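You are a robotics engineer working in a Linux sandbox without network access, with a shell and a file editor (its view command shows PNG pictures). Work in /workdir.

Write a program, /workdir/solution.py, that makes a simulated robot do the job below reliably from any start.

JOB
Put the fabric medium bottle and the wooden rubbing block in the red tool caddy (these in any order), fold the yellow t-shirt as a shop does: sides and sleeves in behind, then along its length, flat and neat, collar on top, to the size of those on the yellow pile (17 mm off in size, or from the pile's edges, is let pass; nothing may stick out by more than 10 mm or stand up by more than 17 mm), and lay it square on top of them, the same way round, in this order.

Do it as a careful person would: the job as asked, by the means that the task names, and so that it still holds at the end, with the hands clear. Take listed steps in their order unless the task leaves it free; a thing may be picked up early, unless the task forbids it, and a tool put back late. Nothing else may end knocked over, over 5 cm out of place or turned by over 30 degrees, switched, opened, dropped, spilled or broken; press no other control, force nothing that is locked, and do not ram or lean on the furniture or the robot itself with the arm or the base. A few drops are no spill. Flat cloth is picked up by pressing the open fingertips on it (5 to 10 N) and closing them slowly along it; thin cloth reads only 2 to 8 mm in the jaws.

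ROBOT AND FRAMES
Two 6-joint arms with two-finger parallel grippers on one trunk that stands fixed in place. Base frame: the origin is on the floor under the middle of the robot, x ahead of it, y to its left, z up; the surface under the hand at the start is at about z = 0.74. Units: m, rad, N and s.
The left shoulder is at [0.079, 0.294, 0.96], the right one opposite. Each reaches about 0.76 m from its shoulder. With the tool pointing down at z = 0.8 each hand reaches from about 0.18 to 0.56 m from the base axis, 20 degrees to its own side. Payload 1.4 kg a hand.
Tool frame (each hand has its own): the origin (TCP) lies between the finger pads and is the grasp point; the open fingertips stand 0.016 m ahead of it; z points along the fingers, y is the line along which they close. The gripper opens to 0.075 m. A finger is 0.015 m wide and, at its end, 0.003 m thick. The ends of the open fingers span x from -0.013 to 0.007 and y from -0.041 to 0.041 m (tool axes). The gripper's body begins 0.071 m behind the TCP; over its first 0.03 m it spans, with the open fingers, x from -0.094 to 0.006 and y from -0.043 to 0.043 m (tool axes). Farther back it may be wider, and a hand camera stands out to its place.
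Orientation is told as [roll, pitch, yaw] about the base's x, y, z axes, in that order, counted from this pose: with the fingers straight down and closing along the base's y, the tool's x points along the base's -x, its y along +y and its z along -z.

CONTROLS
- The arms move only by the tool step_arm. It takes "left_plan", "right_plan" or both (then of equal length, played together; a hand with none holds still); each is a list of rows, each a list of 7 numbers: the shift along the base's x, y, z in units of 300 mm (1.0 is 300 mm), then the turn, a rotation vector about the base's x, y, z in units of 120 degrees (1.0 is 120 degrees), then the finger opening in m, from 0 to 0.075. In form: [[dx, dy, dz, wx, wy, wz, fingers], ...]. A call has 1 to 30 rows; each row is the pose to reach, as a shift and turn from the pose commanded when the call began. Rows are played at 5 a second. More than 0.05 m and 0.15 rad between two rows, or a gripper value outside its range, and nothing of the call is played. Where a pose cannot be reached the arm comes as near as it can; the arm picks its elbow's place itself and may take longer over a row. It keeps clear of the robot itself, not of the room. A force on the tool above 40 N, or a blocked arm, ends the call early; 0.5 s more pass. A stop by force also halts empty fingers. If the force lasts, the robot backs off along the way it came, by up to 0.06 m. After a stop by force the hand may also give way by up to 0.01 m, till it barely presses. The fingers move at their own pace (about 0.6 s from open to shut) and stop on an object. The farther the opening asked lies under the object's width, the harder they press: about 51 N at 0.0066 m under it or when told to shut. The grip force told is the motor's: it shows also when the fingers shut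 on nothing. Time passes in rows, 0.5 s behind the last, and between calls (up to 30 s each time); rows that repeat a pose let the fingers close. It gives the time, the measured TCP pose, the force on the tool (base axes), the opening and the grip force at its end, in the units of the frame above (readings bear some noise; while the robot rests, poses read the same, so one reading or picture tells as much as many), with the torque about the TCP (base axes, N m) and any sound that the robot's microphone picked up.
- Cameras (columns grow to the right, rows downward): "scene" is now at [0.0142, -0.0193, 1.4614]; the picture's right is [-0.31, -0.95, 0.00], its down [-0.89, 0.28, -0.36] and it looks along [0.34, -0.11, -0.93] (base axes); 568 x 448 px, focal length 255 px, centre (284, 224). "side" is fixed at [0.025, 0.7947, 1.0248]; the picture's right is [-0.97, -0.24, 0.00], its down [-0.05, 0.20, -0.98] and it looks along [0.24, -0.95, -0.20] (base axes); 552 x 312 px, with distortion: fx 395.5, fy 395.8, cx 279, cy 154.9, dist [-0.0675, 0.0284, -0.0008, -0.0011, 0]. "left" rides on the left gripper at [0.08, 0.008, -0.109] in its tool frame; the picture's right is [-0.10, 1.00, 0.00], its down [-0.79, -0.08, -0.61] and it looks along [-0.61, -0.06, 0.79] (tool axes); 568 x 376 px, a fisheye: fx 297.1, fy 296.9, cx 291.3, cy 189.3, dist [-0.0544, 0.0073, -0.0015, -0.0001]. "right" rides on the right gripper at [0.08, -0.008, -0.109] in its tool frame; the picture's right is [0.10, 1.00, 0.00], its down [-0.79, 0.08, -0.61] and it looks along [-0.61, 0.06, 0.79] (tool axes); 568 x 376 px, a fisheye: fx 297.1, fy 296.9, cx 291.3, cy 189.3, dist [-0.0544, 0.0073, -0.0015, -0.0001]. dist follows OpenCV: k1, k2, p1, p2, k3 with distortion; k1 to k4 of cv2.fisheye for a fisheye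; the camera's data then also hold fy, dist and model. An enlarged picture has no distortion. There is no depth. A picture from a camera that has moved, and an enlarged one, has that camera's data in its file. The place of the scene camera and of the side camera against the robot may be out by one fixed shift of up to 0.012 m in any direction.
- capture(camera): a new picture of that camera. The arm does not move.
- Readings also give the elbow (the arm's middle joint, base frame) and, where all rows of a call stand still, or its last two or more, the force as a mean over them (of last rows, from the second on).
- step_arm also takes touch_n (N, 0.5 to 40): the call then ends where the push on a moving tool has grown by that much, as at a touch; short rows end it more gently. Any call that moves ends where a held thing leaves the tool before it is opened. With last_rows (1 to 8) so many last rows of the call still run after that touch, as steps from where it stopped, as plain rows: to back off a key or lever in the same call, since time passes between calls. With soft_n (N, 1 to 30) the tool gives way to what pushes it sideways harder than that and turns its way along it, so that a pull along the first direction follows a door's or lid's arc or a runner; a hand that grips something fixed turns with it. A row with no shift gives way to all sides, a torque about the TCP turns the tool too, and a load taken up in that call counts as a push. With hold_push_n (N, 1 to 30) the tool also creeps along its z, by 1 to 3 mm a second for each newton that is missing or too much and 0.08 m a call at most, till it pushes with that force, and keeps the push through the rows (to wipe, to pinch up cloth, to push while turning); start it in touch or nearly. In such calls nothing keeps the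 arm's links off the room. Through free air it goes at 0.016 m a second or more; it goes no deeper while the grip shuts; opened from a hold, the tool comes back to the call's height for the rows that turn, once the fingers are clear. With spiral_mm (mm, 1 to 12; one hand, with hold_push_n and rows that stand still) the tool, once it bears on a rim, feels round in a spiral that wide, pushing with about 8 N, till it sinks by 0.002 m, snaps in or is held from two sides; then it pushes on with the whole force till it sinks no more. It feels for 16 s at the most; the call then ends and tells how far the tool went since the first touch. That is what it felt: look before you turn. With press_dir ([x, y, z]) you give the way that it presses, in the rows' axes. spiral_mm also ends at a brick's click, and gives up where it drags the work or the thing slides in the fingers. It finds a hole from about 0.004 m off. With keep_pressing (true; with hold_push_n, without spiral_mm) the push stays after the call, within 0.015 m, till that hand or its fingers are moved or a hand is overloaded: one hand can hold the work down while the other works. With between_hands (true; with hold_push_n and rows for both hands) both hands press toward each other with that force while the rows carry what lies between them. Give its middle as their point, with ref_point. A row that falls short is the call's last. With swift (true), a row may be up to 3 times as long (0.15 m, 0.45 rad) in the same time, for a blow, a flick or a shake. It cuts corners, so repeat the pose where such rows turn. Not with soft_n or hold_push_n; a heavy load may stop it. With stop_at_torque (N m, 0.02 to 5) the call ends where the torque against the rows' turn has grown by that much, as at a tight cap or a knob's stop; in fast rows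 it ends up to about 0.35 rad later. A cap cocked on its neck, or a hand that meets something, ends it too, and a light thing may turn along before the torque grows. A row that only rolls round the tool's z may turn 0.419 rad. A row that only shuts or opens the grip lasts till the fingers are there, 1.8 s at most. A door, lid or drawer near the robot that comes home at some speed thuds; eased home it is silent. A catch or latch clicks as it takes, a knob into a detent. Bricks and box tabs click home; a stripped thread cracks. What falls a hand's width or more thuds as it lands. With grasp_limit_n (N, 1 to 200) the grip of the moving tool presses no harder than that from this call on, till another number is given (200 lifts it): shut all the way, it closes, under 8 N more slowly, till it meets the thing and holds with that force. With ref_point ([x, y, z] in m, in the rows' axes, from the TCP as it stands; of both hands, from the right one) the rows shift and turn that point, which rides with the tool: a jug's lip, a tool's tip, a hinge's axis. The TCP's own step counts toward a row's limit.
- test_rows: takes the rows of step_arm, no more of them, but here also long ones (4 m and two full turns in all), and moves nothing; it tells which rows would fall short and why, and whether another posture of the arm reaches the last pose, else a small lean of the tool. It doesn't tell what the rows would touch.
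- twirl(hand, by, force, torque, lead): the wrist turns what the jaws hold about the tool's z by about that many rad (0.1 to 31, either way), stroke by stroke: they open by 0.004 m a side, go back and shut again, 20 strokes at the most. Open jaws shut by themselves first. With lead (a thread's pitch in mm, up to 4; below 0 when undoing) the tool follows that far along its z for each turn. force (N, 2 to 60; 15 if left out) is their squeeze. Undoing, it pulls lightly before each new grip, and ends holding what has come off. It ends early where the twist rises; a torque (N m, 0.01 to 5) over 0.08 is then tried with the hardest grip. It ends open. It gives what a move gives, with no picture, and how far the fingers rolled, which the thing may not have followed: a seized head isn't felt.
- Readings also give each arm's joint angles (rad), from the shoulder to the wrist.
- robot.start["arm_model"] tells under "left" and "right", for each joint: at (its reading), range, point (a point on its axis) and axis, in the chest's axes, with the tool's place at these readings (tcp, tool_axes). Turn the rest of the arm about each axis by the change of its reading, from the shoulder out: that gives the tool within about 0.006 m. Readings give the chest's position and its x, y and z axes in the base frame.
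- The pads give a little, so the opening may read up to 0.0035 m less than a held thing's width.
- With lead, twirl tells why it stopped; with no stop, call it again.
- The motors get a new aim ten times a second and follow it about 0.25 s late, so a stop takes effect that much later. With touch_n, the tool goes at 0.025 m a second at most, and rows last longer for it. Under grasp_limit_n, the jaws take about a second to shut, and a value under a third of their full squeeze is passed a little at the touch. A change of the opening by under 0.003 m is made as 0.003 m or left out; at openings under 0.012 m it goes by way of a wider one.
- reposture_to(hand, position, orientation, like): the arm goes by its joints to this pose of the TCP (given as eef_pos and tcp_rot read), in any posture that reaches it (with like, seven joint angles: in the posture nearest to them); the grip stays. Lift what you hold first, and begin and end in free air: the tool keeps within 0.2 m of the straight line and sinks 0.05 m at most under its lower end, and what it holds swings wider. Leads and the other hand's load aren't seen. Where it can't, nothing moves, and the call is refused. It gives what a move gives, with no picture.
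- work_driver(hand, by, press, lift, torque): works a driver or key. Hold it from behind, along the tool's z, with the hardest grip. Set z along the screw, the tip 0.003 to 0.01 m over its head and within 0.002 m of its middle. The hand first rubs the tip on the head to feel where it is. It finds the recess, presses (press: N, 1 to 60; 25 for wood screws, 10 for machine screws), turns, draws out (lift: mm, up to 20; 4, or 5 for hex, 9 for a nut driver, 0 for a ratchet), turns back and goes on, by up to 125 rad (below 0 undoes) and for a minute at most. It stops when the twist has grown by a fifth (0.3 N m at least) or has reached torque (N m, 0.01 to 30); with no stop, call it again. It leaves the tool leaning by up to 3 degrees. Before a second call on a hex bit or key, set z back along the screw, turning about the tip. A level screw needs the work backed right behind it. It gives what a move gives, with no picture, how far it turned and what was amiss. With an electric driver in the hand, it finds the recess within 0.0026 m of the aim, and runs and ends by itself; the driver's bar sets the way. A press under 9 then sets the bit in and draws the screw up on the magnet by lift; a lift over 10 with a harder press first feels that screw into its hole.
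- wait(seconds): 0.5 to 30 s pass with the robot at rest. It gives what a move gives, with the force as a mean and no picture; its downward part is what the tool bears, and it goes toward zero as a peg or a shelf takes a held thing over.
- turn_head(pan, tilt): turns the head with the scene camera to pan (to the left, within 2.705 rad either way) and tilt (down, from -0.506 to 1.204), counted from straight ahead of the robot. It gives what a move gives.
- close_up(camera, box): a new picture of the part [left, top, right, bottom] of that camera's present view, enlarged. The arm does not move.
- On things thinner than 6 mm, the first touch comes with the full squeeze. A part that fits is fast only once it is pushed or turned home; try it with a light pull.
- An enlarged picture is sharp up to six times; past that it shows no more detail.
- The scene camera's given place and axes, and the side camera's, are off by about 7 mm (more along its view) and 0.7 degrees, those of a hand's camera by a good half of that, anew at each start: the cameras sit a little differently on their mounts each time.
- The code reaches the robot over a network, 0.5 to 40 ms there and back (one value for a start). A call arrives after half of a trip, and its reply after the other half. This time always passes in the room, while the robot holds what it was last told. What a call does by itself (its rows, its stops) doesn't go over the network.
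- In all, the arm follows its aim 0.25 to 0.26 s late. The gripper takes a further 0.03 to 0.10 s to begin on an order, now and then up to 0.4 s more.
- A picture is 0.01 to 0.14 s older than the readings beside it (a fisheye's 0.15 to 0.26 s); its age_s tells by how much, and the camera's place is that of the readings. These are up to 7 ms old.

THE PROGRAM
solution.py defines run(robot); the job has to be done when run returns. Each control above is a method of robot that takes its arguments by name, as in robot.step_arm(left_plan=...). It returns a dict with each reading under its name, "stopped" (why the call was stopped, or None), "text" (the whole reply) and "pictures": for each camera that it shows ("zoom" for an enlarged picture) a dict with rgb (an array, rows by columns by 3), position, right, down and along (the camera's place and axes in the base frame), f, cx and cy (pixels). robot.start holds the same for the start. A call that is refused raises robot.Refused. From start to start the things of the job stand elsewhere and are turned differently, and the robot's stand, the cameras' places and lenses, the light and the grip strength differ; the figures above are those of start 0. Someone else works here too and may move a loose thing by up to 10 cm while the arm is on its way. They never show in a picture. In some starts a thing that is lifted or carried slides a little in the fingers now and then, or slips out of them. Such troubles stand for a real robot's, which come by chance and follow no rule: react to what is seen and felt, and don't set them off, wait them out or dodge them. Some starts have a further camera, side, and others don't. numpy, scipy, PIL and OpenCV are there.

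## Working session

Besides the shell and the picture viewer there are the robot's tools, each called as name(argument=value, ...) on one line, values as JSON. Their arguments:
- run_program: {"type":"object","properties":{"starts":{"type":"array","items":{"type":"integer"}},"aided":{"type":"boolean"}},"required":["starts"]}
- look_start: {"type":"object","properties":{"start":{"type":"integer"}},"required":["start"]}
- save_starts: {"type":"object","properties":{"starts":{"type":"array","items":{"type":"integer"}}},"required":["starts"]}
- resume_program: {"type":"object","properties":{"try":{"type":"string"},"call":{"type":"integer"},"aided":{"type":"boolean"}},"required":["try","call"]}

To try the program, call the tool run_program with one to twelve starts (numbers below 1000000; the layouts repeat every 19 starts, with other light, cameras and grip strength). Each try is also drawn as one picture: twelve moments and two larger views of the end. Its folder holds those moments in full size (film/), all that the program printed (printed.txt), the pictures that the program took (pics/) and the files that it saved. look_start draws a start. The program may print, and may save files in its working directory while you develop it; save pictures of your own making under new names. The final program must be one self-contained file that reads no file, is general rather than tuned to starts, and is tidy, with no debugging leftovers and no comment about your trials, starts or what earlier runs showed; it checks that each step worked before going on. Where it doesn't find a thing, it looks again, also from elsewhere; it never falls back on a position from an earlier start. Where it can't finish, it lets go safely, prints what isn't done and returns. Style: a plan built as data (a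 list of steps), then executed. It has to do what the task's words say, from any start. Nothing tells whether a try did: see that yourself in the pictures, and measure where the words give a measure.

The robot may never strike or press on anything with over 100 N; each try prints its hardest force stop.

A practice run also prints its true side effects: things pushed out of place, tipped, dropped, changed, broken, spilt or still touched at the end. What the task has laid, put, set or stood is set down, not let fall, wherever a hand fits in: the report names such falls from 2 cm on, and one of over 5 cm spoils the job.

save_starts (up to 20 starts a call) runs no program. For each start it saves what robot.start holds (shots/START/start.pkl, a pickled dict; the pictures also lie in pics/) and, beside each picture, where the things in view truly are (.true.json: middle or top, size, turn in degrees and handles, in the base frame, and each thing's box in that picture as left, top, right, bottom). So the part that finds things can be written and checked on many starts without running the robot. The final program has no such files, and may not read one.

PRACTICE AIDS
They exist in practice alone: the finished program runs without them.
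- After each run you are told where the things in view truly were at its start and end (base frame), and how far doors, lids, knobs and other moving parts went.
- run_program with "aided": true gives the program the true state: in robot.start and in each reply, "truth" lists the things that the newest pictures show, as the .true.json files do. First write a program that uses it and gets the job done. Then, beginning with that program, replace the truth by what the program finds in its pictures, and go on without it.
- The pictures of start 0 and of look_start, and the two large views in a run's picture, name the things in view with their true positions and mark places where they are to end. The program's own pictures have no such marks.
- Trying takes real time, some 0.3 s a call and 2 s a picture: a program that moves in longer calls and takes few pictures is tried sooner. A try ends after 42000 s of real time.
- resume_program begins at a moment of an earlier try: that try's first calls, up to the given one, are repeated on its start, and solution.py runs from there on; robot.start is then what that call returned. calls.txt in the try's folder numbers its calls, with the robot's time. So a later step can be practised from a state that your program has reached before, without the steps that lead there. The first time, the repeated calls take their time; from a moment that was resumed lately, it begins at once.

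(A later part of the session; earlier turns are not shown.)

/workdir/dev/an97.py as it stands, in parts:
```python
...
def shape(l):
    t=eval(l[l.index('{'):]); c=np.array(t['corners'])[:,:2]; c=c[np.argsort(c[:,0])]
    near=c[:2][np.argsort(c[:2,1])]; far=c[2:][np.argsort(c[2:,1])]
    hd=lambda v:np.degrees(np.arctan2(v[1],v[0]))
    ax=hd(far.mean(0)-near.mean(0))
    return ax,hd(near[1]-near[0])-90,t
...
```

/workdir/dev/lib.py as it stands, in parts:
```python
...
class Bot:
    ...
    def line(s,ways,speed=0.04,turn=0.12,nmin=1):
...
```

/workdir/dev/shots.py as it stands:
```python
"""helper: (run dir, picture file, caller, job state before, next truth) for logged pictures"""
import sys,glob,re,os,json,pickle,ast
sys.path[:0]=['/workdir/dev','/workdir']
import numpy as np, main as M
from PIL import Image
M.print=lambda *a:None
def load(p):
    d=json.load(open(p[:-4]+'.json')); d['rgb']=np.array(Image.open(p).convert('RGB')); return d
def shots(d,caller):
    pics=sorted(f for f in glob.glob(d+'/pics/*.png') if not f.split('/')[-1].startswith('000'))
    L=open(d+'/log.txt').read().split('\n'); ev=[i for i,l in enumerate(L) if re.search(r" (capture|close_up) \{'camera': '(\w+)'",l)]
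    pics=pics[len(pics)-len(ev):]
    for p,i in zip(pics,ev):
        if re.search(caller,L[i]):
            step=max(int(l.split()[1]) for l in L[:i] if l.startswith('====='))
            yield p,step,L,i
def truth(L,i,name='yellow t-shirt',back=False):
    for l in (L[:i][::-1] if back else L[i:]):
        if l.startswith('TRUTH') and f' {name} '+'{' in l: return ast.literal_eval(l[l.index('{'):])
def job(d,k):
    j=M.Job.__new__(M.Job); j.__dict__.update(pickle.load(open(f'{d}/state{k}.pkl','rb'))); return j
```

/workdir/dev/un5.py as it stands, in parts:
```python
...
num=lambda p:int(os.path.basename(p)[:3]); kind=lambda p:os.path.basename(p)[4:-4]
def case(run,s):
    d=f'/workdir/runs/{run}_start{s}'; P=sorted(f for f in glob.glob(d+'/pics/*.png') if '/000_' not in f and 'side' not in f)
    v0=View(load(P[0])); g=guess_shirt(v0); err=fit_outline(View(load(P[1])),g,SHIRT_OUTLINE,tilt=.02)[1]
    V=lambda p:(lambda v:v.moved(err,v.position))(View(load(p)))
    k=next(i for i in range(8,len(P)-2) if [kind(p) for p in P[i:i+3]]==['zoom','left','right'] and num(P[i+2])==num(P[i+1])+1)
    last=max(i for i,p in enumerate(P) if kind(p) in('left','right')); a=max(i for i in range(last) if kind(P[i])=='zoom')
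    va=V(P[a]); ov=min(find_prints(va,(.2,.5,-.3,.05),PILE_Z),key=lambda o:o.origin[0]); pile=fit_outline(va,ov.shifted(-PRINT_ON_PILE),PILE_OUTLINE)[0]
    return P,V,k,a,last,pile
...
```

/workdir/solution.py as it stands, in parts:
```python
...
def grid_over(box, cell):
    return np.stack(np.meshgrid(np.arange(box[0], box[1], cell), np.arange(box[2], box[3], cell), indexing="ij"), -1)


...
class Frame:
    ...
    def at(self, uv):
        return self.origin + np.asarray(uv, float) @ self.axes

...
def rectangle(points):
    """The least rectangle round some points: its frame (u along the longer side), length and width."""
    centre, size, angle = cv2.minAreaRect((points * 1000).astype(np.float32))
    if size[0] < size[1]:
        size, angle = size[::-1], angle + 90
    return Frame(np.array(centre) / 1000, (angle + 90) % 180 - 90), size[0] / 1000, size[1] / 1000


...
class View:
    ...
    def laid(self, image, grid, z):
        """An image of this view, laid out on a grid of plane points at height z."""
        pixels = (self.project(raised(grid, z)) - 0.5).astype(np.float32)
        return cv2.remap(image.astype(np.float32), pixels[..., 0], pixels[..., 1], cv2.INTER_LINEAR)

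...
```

run_program(starts=[146,148,150,152,155,158])

```text
start 146: the program ran to its end; ended at 352 s after 292 calls; force stops 0; side effects: none; picture: runs/056_start146/film.png
truly, at the start (base frame, m): fabric medium bottle middle [0.375, 0.123, 0.79], turned -67.0 degrees; tool caddy top [0.498, 0.245, 0.744], turned -90.0 degrees; wooden rubbing block middle [0.545, 0.115, 0.757], turned -69.0 degrees; yellow t-shirt middle [0.574, -0.14, 0.742], its own corners (two of the hem, then the upper outer ends) [[0.343, 0.027, 0.742], [0.343, -0.306, 0.742], [0.689, -0.392, 0.743], [0.689, 0.112, 0.743]], the middle of its top edge [0.777, -0.14, 0.742], 100% lying open; red tool caddy middle [0.498, 0.245, 0.76], turned -90.0 degrees
truly, at the end (base frame, m): fabric medium bottle middle [0.447, 0.267, 0.794], turned -56.0 degrees; tool caddy top [0.498, 0.245, 0.744], turned -90.0 degrees; wooden rubbing block middle [0.536, 0.244, 0.761], turned -77.0 degrees; yellow t-shirt middle [0.501, -0.53, 0.793], its own corners (two of the hem, then the upper outer ends) [[0.591, -0.469, 0.792], [0.604, -0.532, 0.791], [0.532, -0.471, 0.791], [0.553, -0.586, 0.8]], the middle of its top edge [0.604, -0.495, 0.789], 27% lying open; red tool caddy middle [0.498, 0.245, 0.76], turned -90.0 degrees
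Done.

start 148: the program ran to its end; ended at 386 s after 331 calls; force stops 0; side effects: none; picture: runs/056_start148/film.png
truly, at the start (base frame, m): fabric medium bottle middle [0.348, 0.028, 0.79], turned -97.0 degrees; tool caddy top [0.398, 0.145, 0.744], turned -90.0 degrees; wooden rubbing block middle [0.374, -0.037, 0.757], turned -98.0 degrees; yellow t-shirt middle [0.474, -0.24, 0.742], its own corners (two of the hem, then the upper outer ends) [[0.243, -0.073, 0.742], [0.243, -0.406, 0.742], [0.589, -0.492, 0.743], [0.589, 0.012, 0.743]], the middle of its top edge [0.677, -0.24, 0.742], 100% lying open; red tool caddy middle [0.398, 0.145, 0.76], turned -90.0 degrees
truly, at the end (base frame, m): fabric medium bottle middle [0.349, 0.163, 0.794], turned -43.0 degrees; tool caddy top [0.398, 0.145, 0.744], turned -90.0 degrees; wooden rubbing block middle [0.43, 0.139, 0.761], turned -79.0 degrees; yellow t-shirt middle [0.383, -0.601, 0.793], its own corners (two of the hem, then the upper outer ends) [[0.479, -0.598, 0.79], [0.473, -0.627, 0.792], [0.438, -0.541, 0.791], [0.413, -0.67, 0.795]], the middle of its top edge [0.49, -0.634, 0.784], 27% lying open
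Done.

start 150: the program ran to its end; ended at 361 s after 302 calls; force stops 0; side effects: none; picture: runs/056_start150/film.png
truly, at the start (base frame, m): fabric medium bottle middle [0.247, -0.006, 0.79], turned -114.0 degrees; tool caddy top [0.348, 0.145, 0.744], turned -90.0 degrees; wooden rubbing block middle [0.443, 0.043, 0.757], turned -90.0 degrees; yellow t-shirt middle [0.424, -0.24, 0.742], its own corners (two of the hem, then the upper outer ends) [[0.193, -0.073, 0.742], [0.193, -0.406, 0.742], [0.539, -0.492, 0.743], [0.539, 0.012, 0.743]], the middle of its top edge [0.627, -0.24, 0.742], 100% lying open; red tool caddy middle [0.348, 0.145, 0.76], turned -90.0 degrees
truly, at the end (base frame, m): fabric medium bottle middle [0.304, 0.163, 0.794], turned -84.0 degrees; tool caddy top [0.348, 0.148, 0.744], turned -89.0 degrees; wooden rubbing block middle [0.396, 0.14, 0.761], turned -78.0 degrees; yellow t-shirt middle [0.331, -0.64, 0.793], its own corners (two of the hem, then the upper outer ends) [[0.429, -0.625, 0.792], [0.424, -0.67, 0.792], [0.388, -0.583, 0.791], [0.375, -0.688, 0.796]], the middle of its top edge [0.442, -0.66, 0.787], 28% lying open; flank fin middle [0.528, 0.574, 0.771], turned -90.0 degrees; title plaque middle [0.468, 0.625, 0.767], turned -90.0 degrees
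Done.

start 152: the program ran to its end; ended at 333 s after 285 calls; force stops 0; side effects: none; picture: runs/056_start152/film.png
truly, at the start (base frame, m): fabric medium bottle middle [0.211, 0.114, 0.79], turned -95.0 degrees; tool caddy top [0.348, 0.245, 0.744], turned -90.0 degrees; wooden rubbing block middle [0.313, 0.108, 0.757], turned -74.0 degrees; yellow t-shirt middle [0.424, -0.14, 0.742], its own corners (two of the hem, then the upper outer ends) [[0.193, 0.027, 0.742], [0.193, -0.306, 0.742], [0.539, -0.392, 0.743], [0.539, 0.113, 0.743]], the middle of its top edge [0.627, -0.14, 0.742], 100% lying open; red tool caddy middle [0.348, 0.245, 0.76], turned -90.0 degrees
truly, at the end (base frame, m): fabric medium bottle middle [0.301, 0.265, 0.794], turned -110.0 degrees; tool caddy top [0.348, 0.245, 0.744], turned -90.0 degrees; wooden rubbing block middle [0.39, 0.24, 0.761], turned -79.0 degrees; yellow t-shirt middle [0.32, -0.493, 0.793], its own corners (two of the hem, then the upper outer ends) [[0.425, -0.466, 0.792], [0.429, -0.497, 0.792], [0.347, -0.42, 0.791], [0.359, -0.557, 0.796]], the middle of its top edge [0.423, -0.493, 0.793], 25% lying open; red tool caddy middle [0.348, 0.245, 0.76], turned -90.0 degrees
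Done.

start 155: the program ran to its end; ended at 304 s after 249 calls; force stops 0; side effects: none; picture: runs/056_start155/film.png
truly, at the start (base frame, m): fabric medium bottle middle [0.197, 0.044, 0.79], turned -120.0 degrees; tool caddy top [0.348, 0.195, 0.744], turned -90.0 degrees; wooden rubbing block middle [0.294, 0.024, 0.757], turned -114.0 degrees; yellow t-shirt middle [0.424, -0.19, 0.742], its own corners (two of the hem, then the upper outer ends) [[0.193, -0.023, 0.742], [0.193, -0.356, 0.742], [0.539, -0.442, 0.743], [0.539, 0.063, 0.743]], the middle of its top edge [0.627, -0.19, 0.742], 100% lying open; red tool caddy middle [0.348, 0.195, 0.76], turned -90.0 degrees
truly, at the end (base frame, m): fabric medium bottle middle [0.296, 0.214, 0.794], turned -126.0 degrees; tool caddy top [0.348, 0.195, 0.744], turned -90.0 degrees; wooden rubbing block middle [0.393, 0.197, 0.761], turned -78.0 degrees; yellow t-shirt middle [0.334, -0.557, 0.793], its own corners (two of the hem, then the upper outer ends) [[0.437, -0.533, 0.791], [0.431, -0.575, 0.791], [0.393, -0.503, 0.791], [0.368, -0.616, 0.795]], the middle of its top edge [0.44, -0.577, 0.793], 26% lying open; flank fin middle [0.528, 0.624, 0.771], turned -90.0 degrees
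Done.

start 158: the program ran to its end; ended at 331 s after 284 calls; force stops 0; side effects: none; picture: runs/056_start158/film.png
truly, at the start (base frame, m): fabric medium bottle middle [0.325, 0.129, 0.79], turned -53.0 degrees; tool caddy top [0.398, 0.245, 0.744], turned -90.0 degrees; wooden rubbing block middle [0.465, 0.129, 0.757], turned -59.0 degrees; yellow t-shirt middle [0.474, -0.14, 0.742], its own corners (two of the hem, then the upper outer ends) [[0.243, 0.027, 0.742], [0.243, -0.306, 0.742], [0.589, -0.392, 0.743], [0.589, 0.112, 0.743]], the middle of its top edge [0.677, -0.14, 0.742], 100% lying open; red tool caddy middle [0.398, 0.245, 0.76], turned -90.0 degrees
truly, at the end (base frame, m): fabric medium bottle middle [0.35, 0.262, 0.794], turned -10.0 degrees; tool caddy top [0.398, 0.245, 0.744], turned -90.0 degrees; wooden rubbing block middle [0.434, 0.241, 0.761], turned -80.0 degrees; yellow t-shirt middle [0.394, -0.518, 0.792], its own corners (two of the hem, then the upper outer ends) [[0.496, -0.475, 0.791], [0.496, -0.534, 0.792], [0.442, -0.46, 0.791], [0.422, -0.581, 0.795]], the middle of its top edge [0.504, -0.52, 0.791], 28% lying open; red tool caddy middle [0.398, 0.245, 0.76], turned -90.0 degrees
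Done.
```

```bash
cd /workdir/dev; timeout 100 python3 un11.py 056 146,148,150,152,155,158 2>&1 | tail -40
```

```text
146 261 hang [6, 4] top [-4, 6] u -113 117 next [ 1.    -0.004  0.01 ]
146 279 hang [7, 2] top [9, 5] u -113 117 next [ 1.     0.009 -0.002]
148 302 hang [0, 1] top [-8, 1] u -119 112 next [ 1.    -0.008  0.008]
148 319 hang [1, -3] top [-5, -2] u -119 111 next [ 1.    -0.005  0.006]
150 267 hang [-1, 11] top [-2, 12] u -118 123 next [ 1.    -0.002  0.   ]
152 248 hang [-1, 2] top [-14, 3] u -120 106 next [ 1.    -0.014  0.013]
152 268 hang [0, -3] top [0, -2] u -120 106 next [ 1.     0.    -0.001]
155 230 hang [-1, 6] top [-5, 8] u -118 124 next [ 1.    -0.005  0.003]
158 253 hang [9, 2] top [1, 5] u -118 121 next [1.    0.001 0.007]
158 271 hang [10, 0] top [18, 2] u -118 119 next [ 1.     0.018 -0.008]
```

View /workdir/dev/t.png

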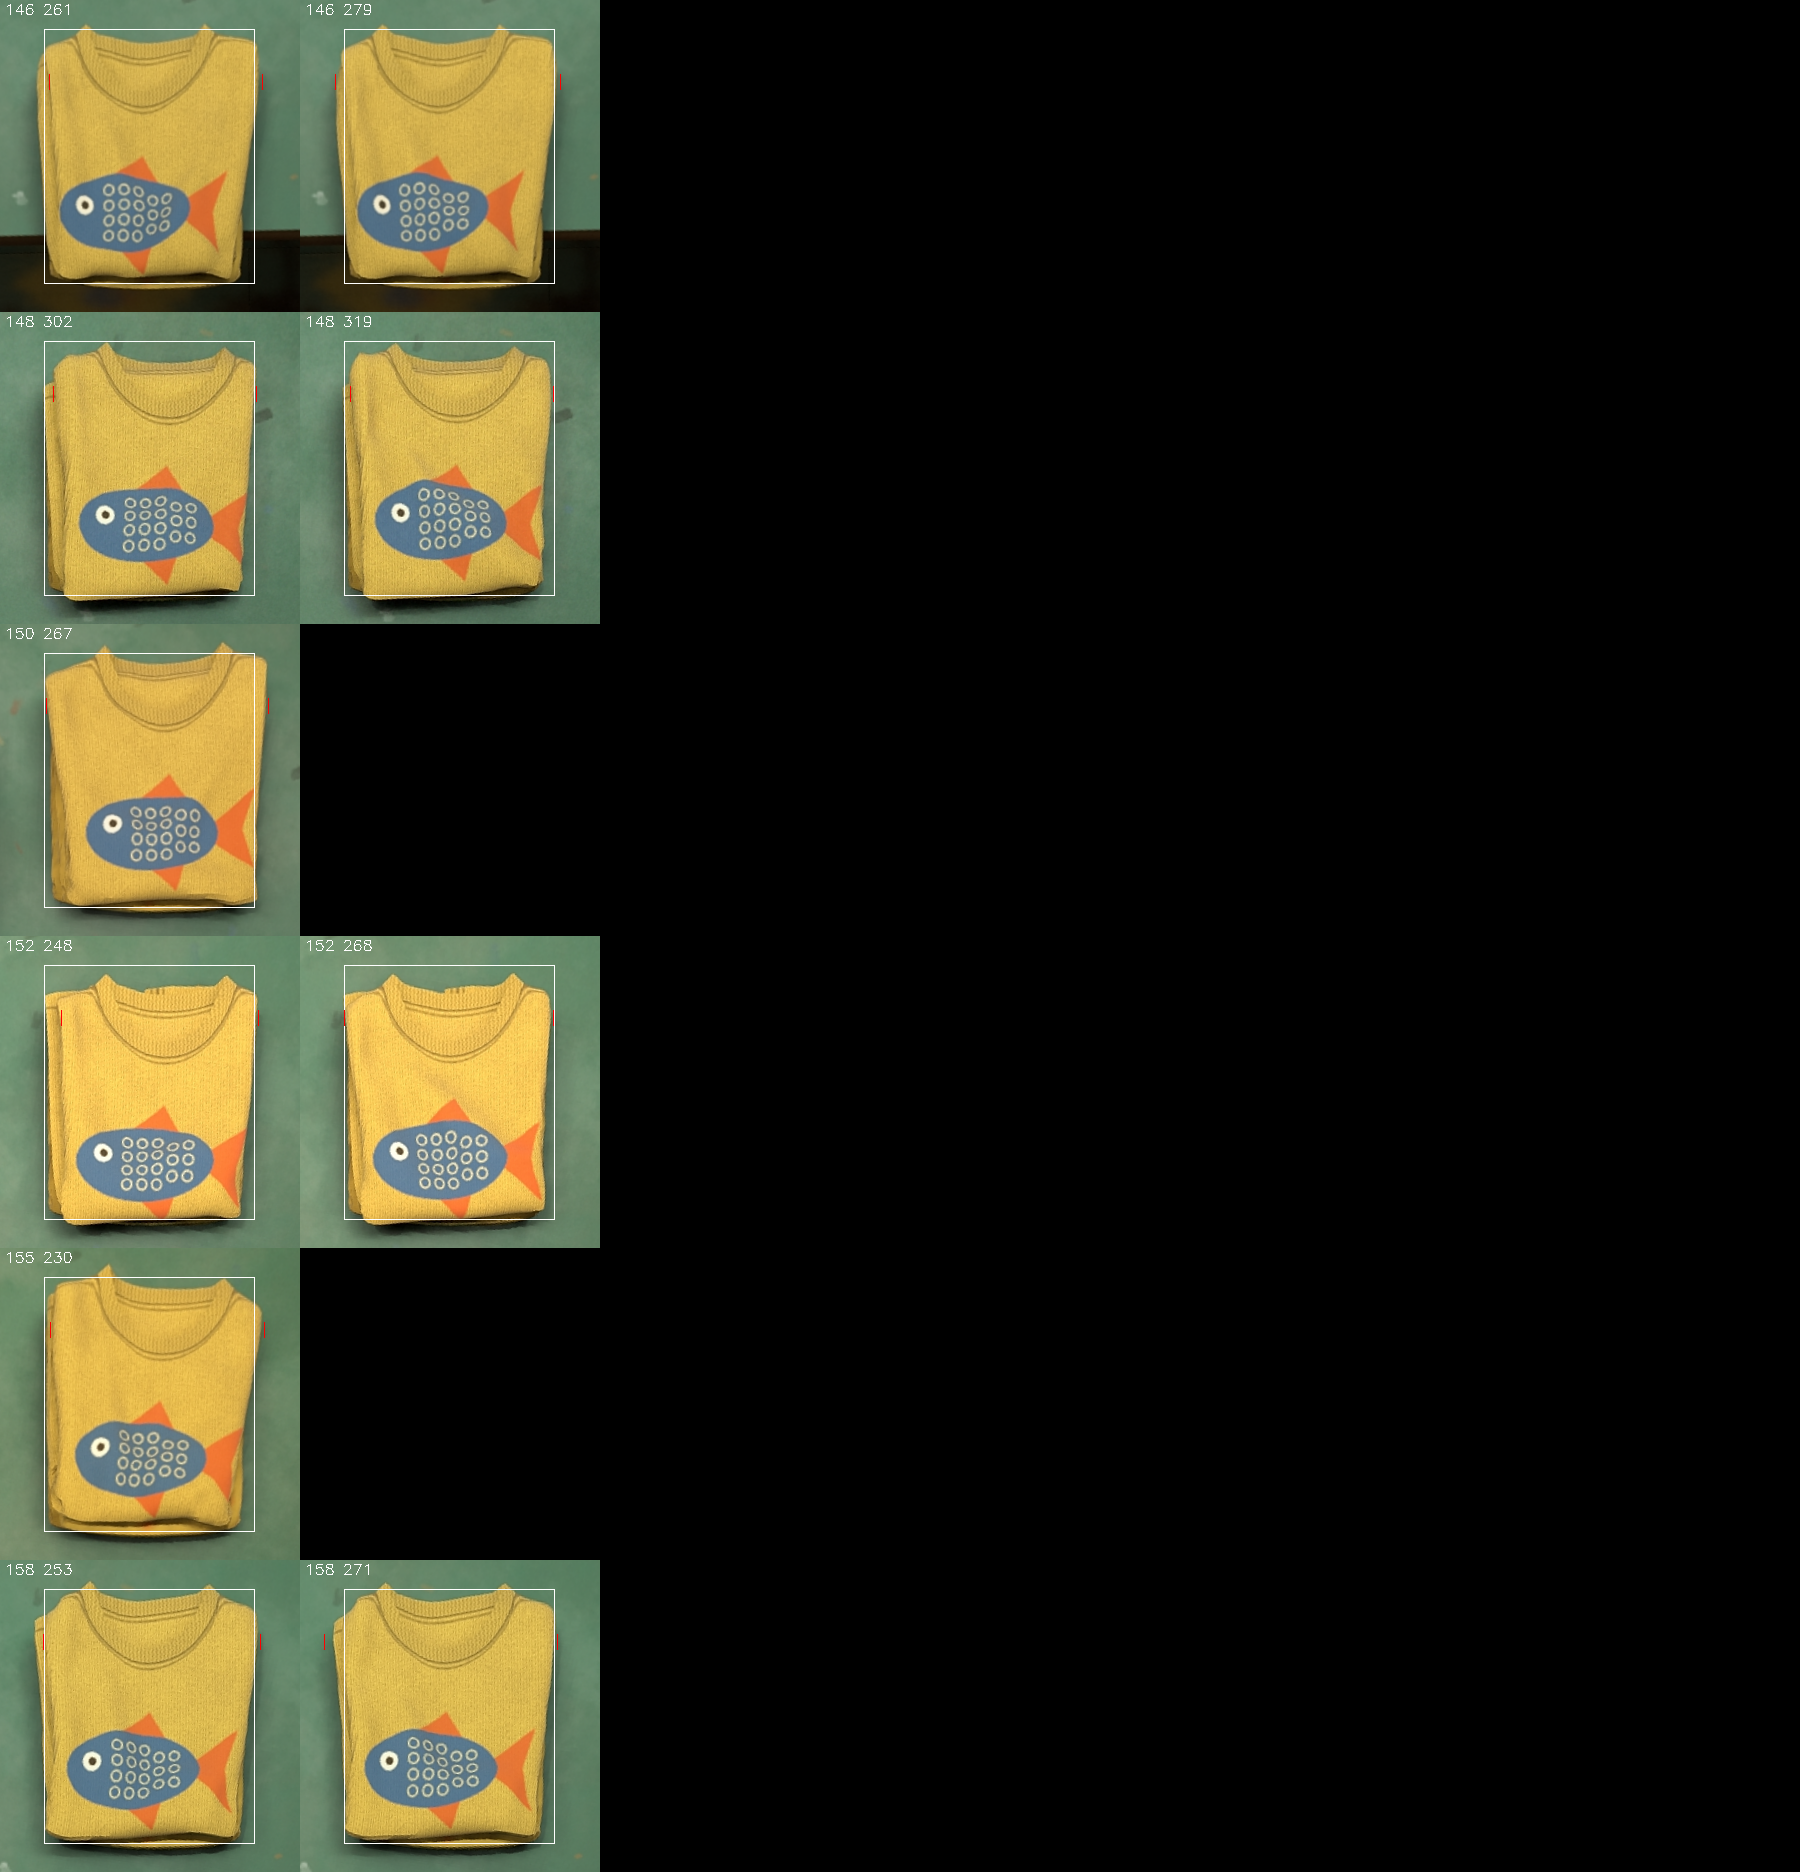

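run_program(starts=[153,157,159,161])

```text
start 153: the program ran to its end; ended at 325 s after 278 calls; force stops 0; side effects: none; picture: runs/057_start153/film.png
truly, at the start (base frame, m): fabric medium bottle middle [0.267, 0.031, 0.79], turned -107.0 degrees; tool caddy top [0.398, 0.195, 0.744], turned -90.0 degrees; wooden rubbing block middle [0.437, 0.059, 0.757], turned -46.0 degrees; yellow t-shirt middle [0.474, -0.19, 0.742], its own corners (two of the hem, then the upper outer ends) [[0.243, -0.023, 0.742], [0.243, -0.356, 0.742], [0.589, -0.442, 0.743], [0.589, 0.062, 0.743]], the middle of its top edge [0.677, -0.19, 0.742], 100% lying open; red tool caddy middle [0.398, 0.195, 0.76], turned -90.0 degrees; folded yellow t-shirt middle [0.424, -0.567, 0.771], turned -95.0 degrees
truly, at the end (base frame, m): fabric medium bottle middle [0.355, 0.212, 0.794], turned -80.0 degrees; tool caddy top [0.398, 0.195, 0.744], turned -90.0 degrees; wooden rubbing block middle [0.443, 0.19, 0.761], turned -77.0 degrees; yellow t-shirt middle [0.412, -0.556, 0.793], its own corners (two of the hem, then the upper outer ends) [[0.497, -0.534, 0.792], [0.504, -0.589, 0.788], [0.458, -0.48, 0.794], [0.462, -0.611, 0.796]], the middle of its top edge [0.53, -0.553, 0.783], 28% lying open; red tool caddy middle [0.398, 0.195, 0.76], turned -90.0 degrees
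Done.

start 157: the program ran to its end; ended at 317 s after 270 calls; force stops 0; side effects: none; picture: runs/057_start157/film.png
truly, at the start (base frame, m): fabric medium bottle middle [0.242, 0.024, 0.79], turned -107.0 degrees; tool caddy top [0.348, 0.195, 0.744], turned -90.0 degrees; wooden rubbing block middle [0.387, 0.066, 0.757], turned -49.0 degrees; yellow t-shirt middle [0.424, -0.19, 0.742], its own corners (two of the hem, then the upper outer ends) [[0.193, -0.023, 0.742], [0.193, -0.356, 0.742], [0.539, -0.442, 0.743], [0.539, 0.062, 0.743]], the middle of its top edge [0.627, -0.19, 0.742], 100% lying open; red tool caddy middle [0.348, 0.195, 0.76], turned -90.0 degrees
truly, at the end (base frame, m): fabric medium bottle middle [0.306, 0.211, 0.794], turned -76.0 degrees; tool caddy top [0.348, 0.195, 0.744], turned -90.0 degrees; wooden rubbing block middle [0.397, 0.188, 0.761], turned -75.0 degrees; yellow t-shirt middle [0.388, -0.563, 0.793], its own corners (two of the hem, then the upper outer ends) [[0.49, -0.526, 0.79], [0.485, -0.567, 0.791], [0.432, -0.503, 0.791], [0.425, -0.611, 0.796]], the middle of its top edge [0.498, -0.558, 0.789], 27% lying open; flank fin middle [0.528, 0.624, 0.771], turned -90.0 degrees; title plaque middle [0.468, 0.675, 0.767], turned -90.0 degrees; red tool caddy middle [0.348, 0.195, 0.76], turned -90.0 degrees
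Done.

start 159: the program ran to its end; ended at 315 s after 265 calls; force stops 0; side effects: none; picture: runs/057_start159/film.png
truly, at the start (base frame, m): fabric medium bottle middle [0.397, 0.075, 0.79], turned -88.0 degrees; tool caddy top [0.448, 0.195, 0.744], turned -90.0 degrees; wooden rubbing block middle [0.487, 0.021, 0.757], turned -52.0 degrees; yellow t-shirt middle [0.524, -0.19, 0.742], its own corners (two of the hem, then the upper outer ends) [[0.293, -0.023, 0.742], [0.293, -0.356, 0.742], [0.639, -0.442, 0.743], [0.639, 0.063, 0.743]], the middle of its top edge [0.727, -0.19, 0.742], 100% lying open; red tool caddy middle [0.448, 0.195, 0.76], turned -90.0 degrees
truly, at the end (base frame, m): fabric medium bottle middle [0.4, 0.214, 0.794], turned -53.0 degrees; tool caddy top [0.448, 0.195, 0.744], turned -90.0 degrees; wooden rubbing block middle [0.487, 0.19, 0.761], turned -76.0 degrees; yellow t-shirt middle [0.431, -0.572, 0.793], its own corners (two of the hem, then the upper outer ends) [[0.518, -0.549, 0.79], [0.526, -0.577, 0.79], [0.47, -0.503, 0.791], [0.483, -0.635, 0.799]], the middle of its top edge [0.543, -0.574, 0.785], 26% lying open
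Done.

start 161: the program ran to its end; ended at 399 s after 347 calls; force stops 0; side effects: none; picture: runs/057_start161/film.png
truly, at the start (base frame, m): fabric medium bottle middle [0.438, 0.046, 0.79], turned -65.0 degrees; tool caddy top [0.498, 0.195, 0.744], turned -90.0 degrees; wooden rubbing block middle [0.526, 0.044, 0.757], turned -95.0 degrees; yellow t-shirt middle [0.574, -0.19, 0.742], its own corners (two of the hem, then the upper outer ends) [[0.343, -0.023, 0.742], [0.343, -0.356, 0.742], [0.689, -0.442, 0.743], [0.689, 0.062, 0.743]], the middle of its top edge [0.777, -0.19, 0.742], 100% lying open; red tool caddy middle [0.498, 0.195, 0.76], turned -90.0 degrees
truly, at the end (base frame, m): fabric medium bottle middle [0.459, 0.214, 0.794], turned -52.0 degrees; tool caddy top [0.498, 0.195, 0.744], turned -90.0 degrees; wooden rubbing block middle [0.533, 0.192, 0.761], turned -81.0 degrees; yellow t-shirt middle [0.505, -0.574, 0.792], its own corners (two of the hem, then the upper outer ends) [[0.584, -0.503, 0.791], [0.605, -0.57, 0.791], [0.55, -0.514, 0.791], [0.55, -0.628, 0.795]], the middle of its top edge [0.616, -0.554, 0.786], 29% lying open
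Done.
```

```bash
cd /workdir; cmp solution.py runs/057_start153/solution.py && echo same; cd dev; timeout 100 python3 un11.py 057 153,157,159,161 2>&1 | tail -40; cat un11.py
```

```text
same
153 258 hang [2, 6] top [-1, 10] u -118 116 next [ 1.    -0.001  0.003]
157 250 hang [-6, 12] top [-4, 15] u -118 132 next [ 1.    -0.004 -0.002]
159 244 hang [-4, 4] top [-4, 6] u -122 110 next [ 1.    -0.004 -0.001]
161 257 hang [19, 4] top [-5, 5] u -118 116 next [ 1.    -0.005  0.017]
161 284 hang [13, 8] top [-11, 9] u -114 118 next [ 1.    -0.011  0.023]
161 301 hang [15, 3] top [-2, 2] u -113 120 next [ 1.    -0.002  0.013]
161 317 hang [15, 0] top [6, 0] u -113 115 next [1.    0.006 0.006]
161 333 hang [15, -2] top [6, -1] u -113 115 next [1.    0.006 0.006]
"""un11.py RUN starts : every view of the laid shirt, with the program's own measures"""
from un5 import *
run,starts=sys.argv[1:3]; rows=[]
for s in starts.split(','):
    P,V,k,a,last,pile=case(run,s); cells=[]
    j=next(i for i in range(last+3,len(P)) if num(P[i])==num(P[i-1])+1)+2
    seen=None
    for i in range(j,len(P)):
        v=V(P[i]); job=types.SimpleNamespace(pile=pile,look=lambda b:v)
        o=next(find_prints(v,box_round(pile.origin,.19),.806),None)
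        if o is None or abs(pile.local(o.origin)[1]-.017)>.05: break
        if seen is not None and num(P[i])==seen+1: seen+=1; continue
        seen=num(P[i]); h=overhangs(job,v); t={sd:top_edge(v,pile,sd,.792)-PILE_SIDE for sd in(1,-1)}
        u,_=pile.local(cloth_patches(v,box_round(pile.origin,.19),[.79],.02)[0]).T*1000
        print(s,num(P[i]),'hang',[round(x*1000) for x in h.values()],'top',[round(x*1000) for x in t.values()],'u',round(u.min()),round(u.max()),'next',np.round(barest_side(job),3))
        c=.0009; rgb=load(P[i])['rgb']; grid=pile.at(grid_over((-.14,.14,-.135,.135),c)); im=np.dstack([v.laid(rgb[...,n],grid,.792) for n in range(3)]).astype(np.uint8)
        cv2.rectangle(im,(int((.135-.0945)/c),int((.14-.1145)/c)),(int((.135+.0945)/c),int((.14+.1145)/c)),(255,255,255),1)
        for sd in t: im[int(.2/c):int(.215/c),int((sd*(t[sd]+PILE_SIDE)+.135)/c)%300]=(255,0,0)
        im=np.ascontiguousarray(im[::-1,::-1]); cv2.putText(im,f'{s} {num(P[i])}',(4,14),0,.5,(255,255,255),1); cells.append(im)
    rows.append(np.hstack((cells+[cells[0]*0]*6)[:6] if len(cells)<=6 else cells[:3]+cells[-3:]))
Image.fromarray(np.vstack(rows)).save('/workdir/dev/t.png')
```

View /workdir/dev/t.png

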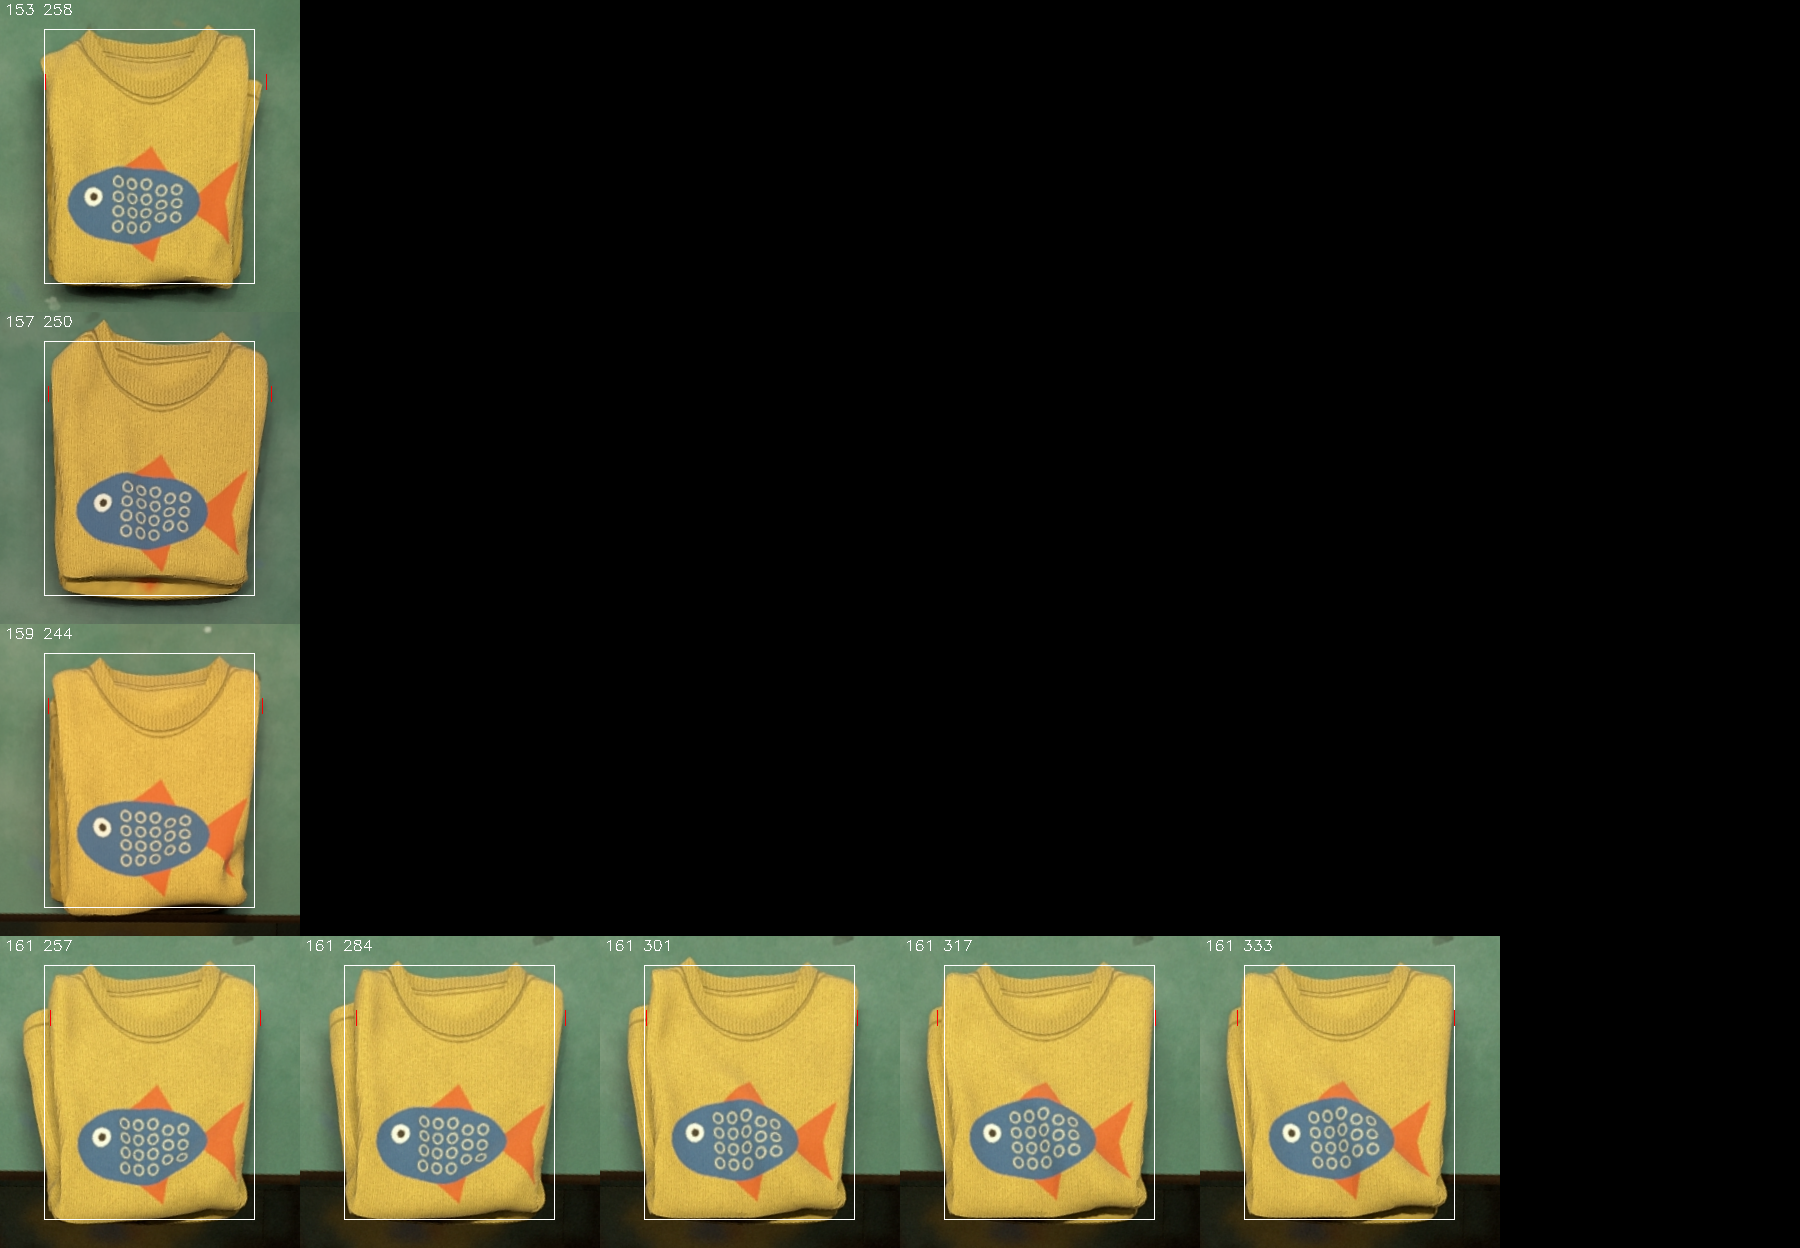

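```bash
cd /workdir; stat -c '%y %n' runs/057_start*/solution.py runs/057_start*/printed.txt runs/056_start146/solution.py runs/056_start146/printed.txt; cd dev; cat > un12.py <<'E'
from un5 import *
cells=[]
for run,s in [('056',146),('056',148),('056',150),('056',152),('056',155),('056',158),('057',153),('057',157),('057',159),('057',161)]:
    P,V,k,a,last,pile=case(run,str(s))
    n={146:279,148:319,150:267,152:268,155:230,158:271,153:258,157:250,159:244,161:333}[s]
    i=next(i for i in range(len(P)) if num(P[i])==n); v=V(P[i]); rgb=load(P[i])['rgb']
    c=.0005; grid=pile.at(grid_over((-.14,.14,-.125,.125),c)); im=np.dstack([v.laid(rgb[...,q],grid,.792) for q in range(3)]).astype(np.uint8)
    im=np.ascontiguousarray(im[::-1,::-1]); H,W=im.shape[:2]
    cv2.rectangle(im,(int((.125-.0945)/c),int((.14-.1145)/c)),(int((.125+.0945)/c),int((.14+.1145)/c)),(255,255,255),1)
    for x in range(0,W,20):
        for y in (110,280,450): cv2.line(im,(x,y),(x,y+6),(255,0,0),1)
    cv2.putText(im,f'{s}',(4,16),0,.6,(255,255,255),2); cells.append(im)
Image.fromarray(np.vstack([np.hstack(cells[:3]),np.hstack(cells[3:6])])).save('t.png')
Image.fromarray(np.vstack([np.hstack(cells[6:8]),np.hstack(cells[8:])])).save('t2.png')
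E
python3 un12.py; grep -n "def wipe_top_half" -B45 -A50 ../solution.py
```

```text
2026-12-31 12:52:41.704022687 +0000 runs/057_start153/solution.py
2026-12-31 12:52:42.128971989 +0000 runs/057_start157/solution.py
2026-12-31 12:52:42.039160730 +0000 runs/057_start159/solution.py
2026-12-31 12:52:41.700606462 +0000 runs/057_start161/solution.py
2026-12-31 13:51:02.710761225 +0000 runs/057_start153/printed.txt
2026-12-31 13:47:53.078754690 +0000 runs/057_start157/printed.txt
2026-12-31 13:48:49.830756645 +0000 runs/057_start159/printed.txt
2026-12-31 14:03:26.686786866 +0000 runs/057_start161/printed.txt
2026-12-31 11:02:53.447843002 +0000 runs/056_start146/solution.py
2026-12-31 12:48:48.390632524 +0000 runs/056_start146/printed.txt
1570-
1571-
1572-def pat_side(job, side, overhang, deeper):
1573-    """Pushes what hangs over one side of the pile back in, with the flat of the right hand's shut fingers."""
1574-    arms = job.arms
1575-
1576-    def pose(along, gap, z):
1577-        return over_pile(job, along, side * (PILE_SIDE + gap), z)
1578-
1579-    clear = max(PAT[0][0], overhang + 0.018)
1580-    floor = feel_down(job, pose(PAT_PLACES[0], clear, TABLE_Z + 0.01))
1581-    top = PILE_Z + np.clip(floor - TABLE_Z, -0.008, 0.008)
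1582-    for along in PAT_PLACES:
1583-        way = [pose(along, clear, top + PAT[0][1])] + [pose(along, gap - deeper, top + height) for gap, height in PAT[1:]]
1584-        arms.play([{"right": way[0]}], pace=0.02)
1585-        arms.settle({"right": way[0]})
1586-        lag = (arms.measured("right").tip - arms.aim["right"].tip) * UP
1587-        arms.play([{"right": step.shifted(-lag)} for step in way[1:]], pace=0.01)
1588-        arms.settle({"right": way[-1]})
1589-        arms.play([{"right": pose(along, clear, top + PAT[-1][1]).shifted(-lag)}], pace=0.02)
1590-    arms.park(["right"], rise=0.08)
1591-
1592-
1593-def pat_sides(job):
1594-    """Pats in the edges of the shirt that hang over the pile's sides."""
1595-    for deeper in (0.0, 0.005):
1596-        hanging = {side: overhang for side, overhang in overhangs(job, pile_view(job)).items() if overhang > NEAT}
1597-        if not hanging:
1598-            return
1599-        for side, overhang in hanging.items():
1600-            pat_side(job, side, overhang, deeper)
1601-    if max(overhangs(job, pile_view(job)).values()) > LET_PASS:
1602-        raise Trouble("the shirt hangs over the pile's side")
1603-
1604-
1605-def barest_side(job):
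1606-    """The side on which most shows from under the top half: how far that half hangs over there, and how far it should go."""
1607-    view = pile_view(job)
1608-    hanging, tops = overhangs(job, view), {side: top_edge(view, job.pile, side, PILE_Z + 0.012) - PILE_SIDE for side in (1, -1)}
1609-    # What does not hang over may be the pile itself, and counts half.
1610-    bare = {side: max(hanging[side] - tops[side], 0.0) * (1 if hanging[side] > 0.004 else 0.5) for side in tops}
1611-    side = max(bare, key=bare.get)
1612-    return side, tops[side], min(hanging[side], NEAT) - tops[side] - bare[-side]
1613-
1614-
1615:def wipe_top_half(job):
1616-    """Wipes the top half sideways over what shows from under it, so lightly that the lower half stays where it is."""
1617-    arms = job.arms
1618-    side, overhang, way = barest_side(job)
1619-    for eased in (0.001, -0.001, -0.002):
1620-        if way < 0.007:
1621-            return
1622-        feel_down(job, over_pile(job, WIPE_PLACE, side * (PILE_SIDE + overhang - WIPE_INSIDE), PILE_Z + 0.014))
1623-        start = arms.measured("right").tip + eased * UP
1624-        end = start + raised(side * min(way / WIPE_FOLLOWED, LONGEST_WIPE) * job.pile.axes[1], 0.0)
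1625-        arms.play([{"right": replace(arms.aim["right"], tip=start)}])
1626-        for _ in range(3):
1627-            arms.play([{"right": arms.aim["right"].shifted(LEVEL @ (end - arms.measured("right").tip))}], pace=0.008)
1628-        arms.park(["right"])
1629-        side, overhang, way = barest_side(job)
1630-    if way > 0.012:
1631-        raise Trouble("the lower half sticks out")
1632-
1633-
1634-# ---------------------------------------------------------------- the pile's way back
1635-
1636-# The fingertips push the pile's left foot, just over the table, in strokes that are short enough to keep that height.
1637-PUSH_DOWN, PUSH_HEIGHT, PUSH_ASIDE = 4, 0.004, FOLDED_WIDTH / 2 + 0.016
1638-FIRST_STROKE, LONGEST_STROKE = 0.12, 0.21
1639-# How they are set down beside it, as (gap, pitch), the best first.
1640-PUSH_STARTS = [(0.034, -8), (0.034, -4), (0.026, -4), (0.034, 0), (0.024, 0), (0.03, 6), (0.018, 4), (0.018, 8)]
1641-LESS_YAW = np.outer(np.arange(0, -32, -2), (1, 0, 0))
1642-# The sharpest turn that a pushed pile follows, in degrees a metre, and how far off its middle it is pushed for that.
1643-SHARPEST_TURN, TURN_LEVER = 140, 0.024
1644-# How far the right wrist turns the hand's yaw past the heading of its arm.
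1645-WRIST_TURN = 120
1646-
1647-
1648-def push_pose(job, pile, along=0.0, pitch=-8):
1649-    """The right hand at the left foot of a pile, as square to it as the wrist turns; None if it is out of reach."""
1650-    pose = Pose(raised(pile.at((along, PUSH_ASIDE)), TABLE_Z + 0.01), np.array([job.square_yaw + pile.angle, pitch, 0]), 0.075)
1651-    return job.arms.posture("right", pose, LESS_YAW, slack=0.016)
1652-
1653-
1654-def rim_room(job, pose):
1655-    """The gap between the sloping backs of the fingers and the caddy's rim."""
1656-    backs = Frame(pose.tip[:2], pose.lean[0]).at([(0.055 - 0.0014 * pose.lean[1], side * 0.05) for side in (1, -1)])
1657-    return job.caddy.outside(CADDY_SIZE, backs).min()
1658-
1659-
1660-def steering(job, goal):
1661-    """The length and the turn (degrees a metre) of the first of the gentlest strokes that take the pile to goal.
1662-
1663-    A pushed pile goes square to the two fingertips, so it is steered like a cart, as far as the wrist turns.
1664-    """
1665-    distance = job.pile.origin[1] - goal.origin[1]
```

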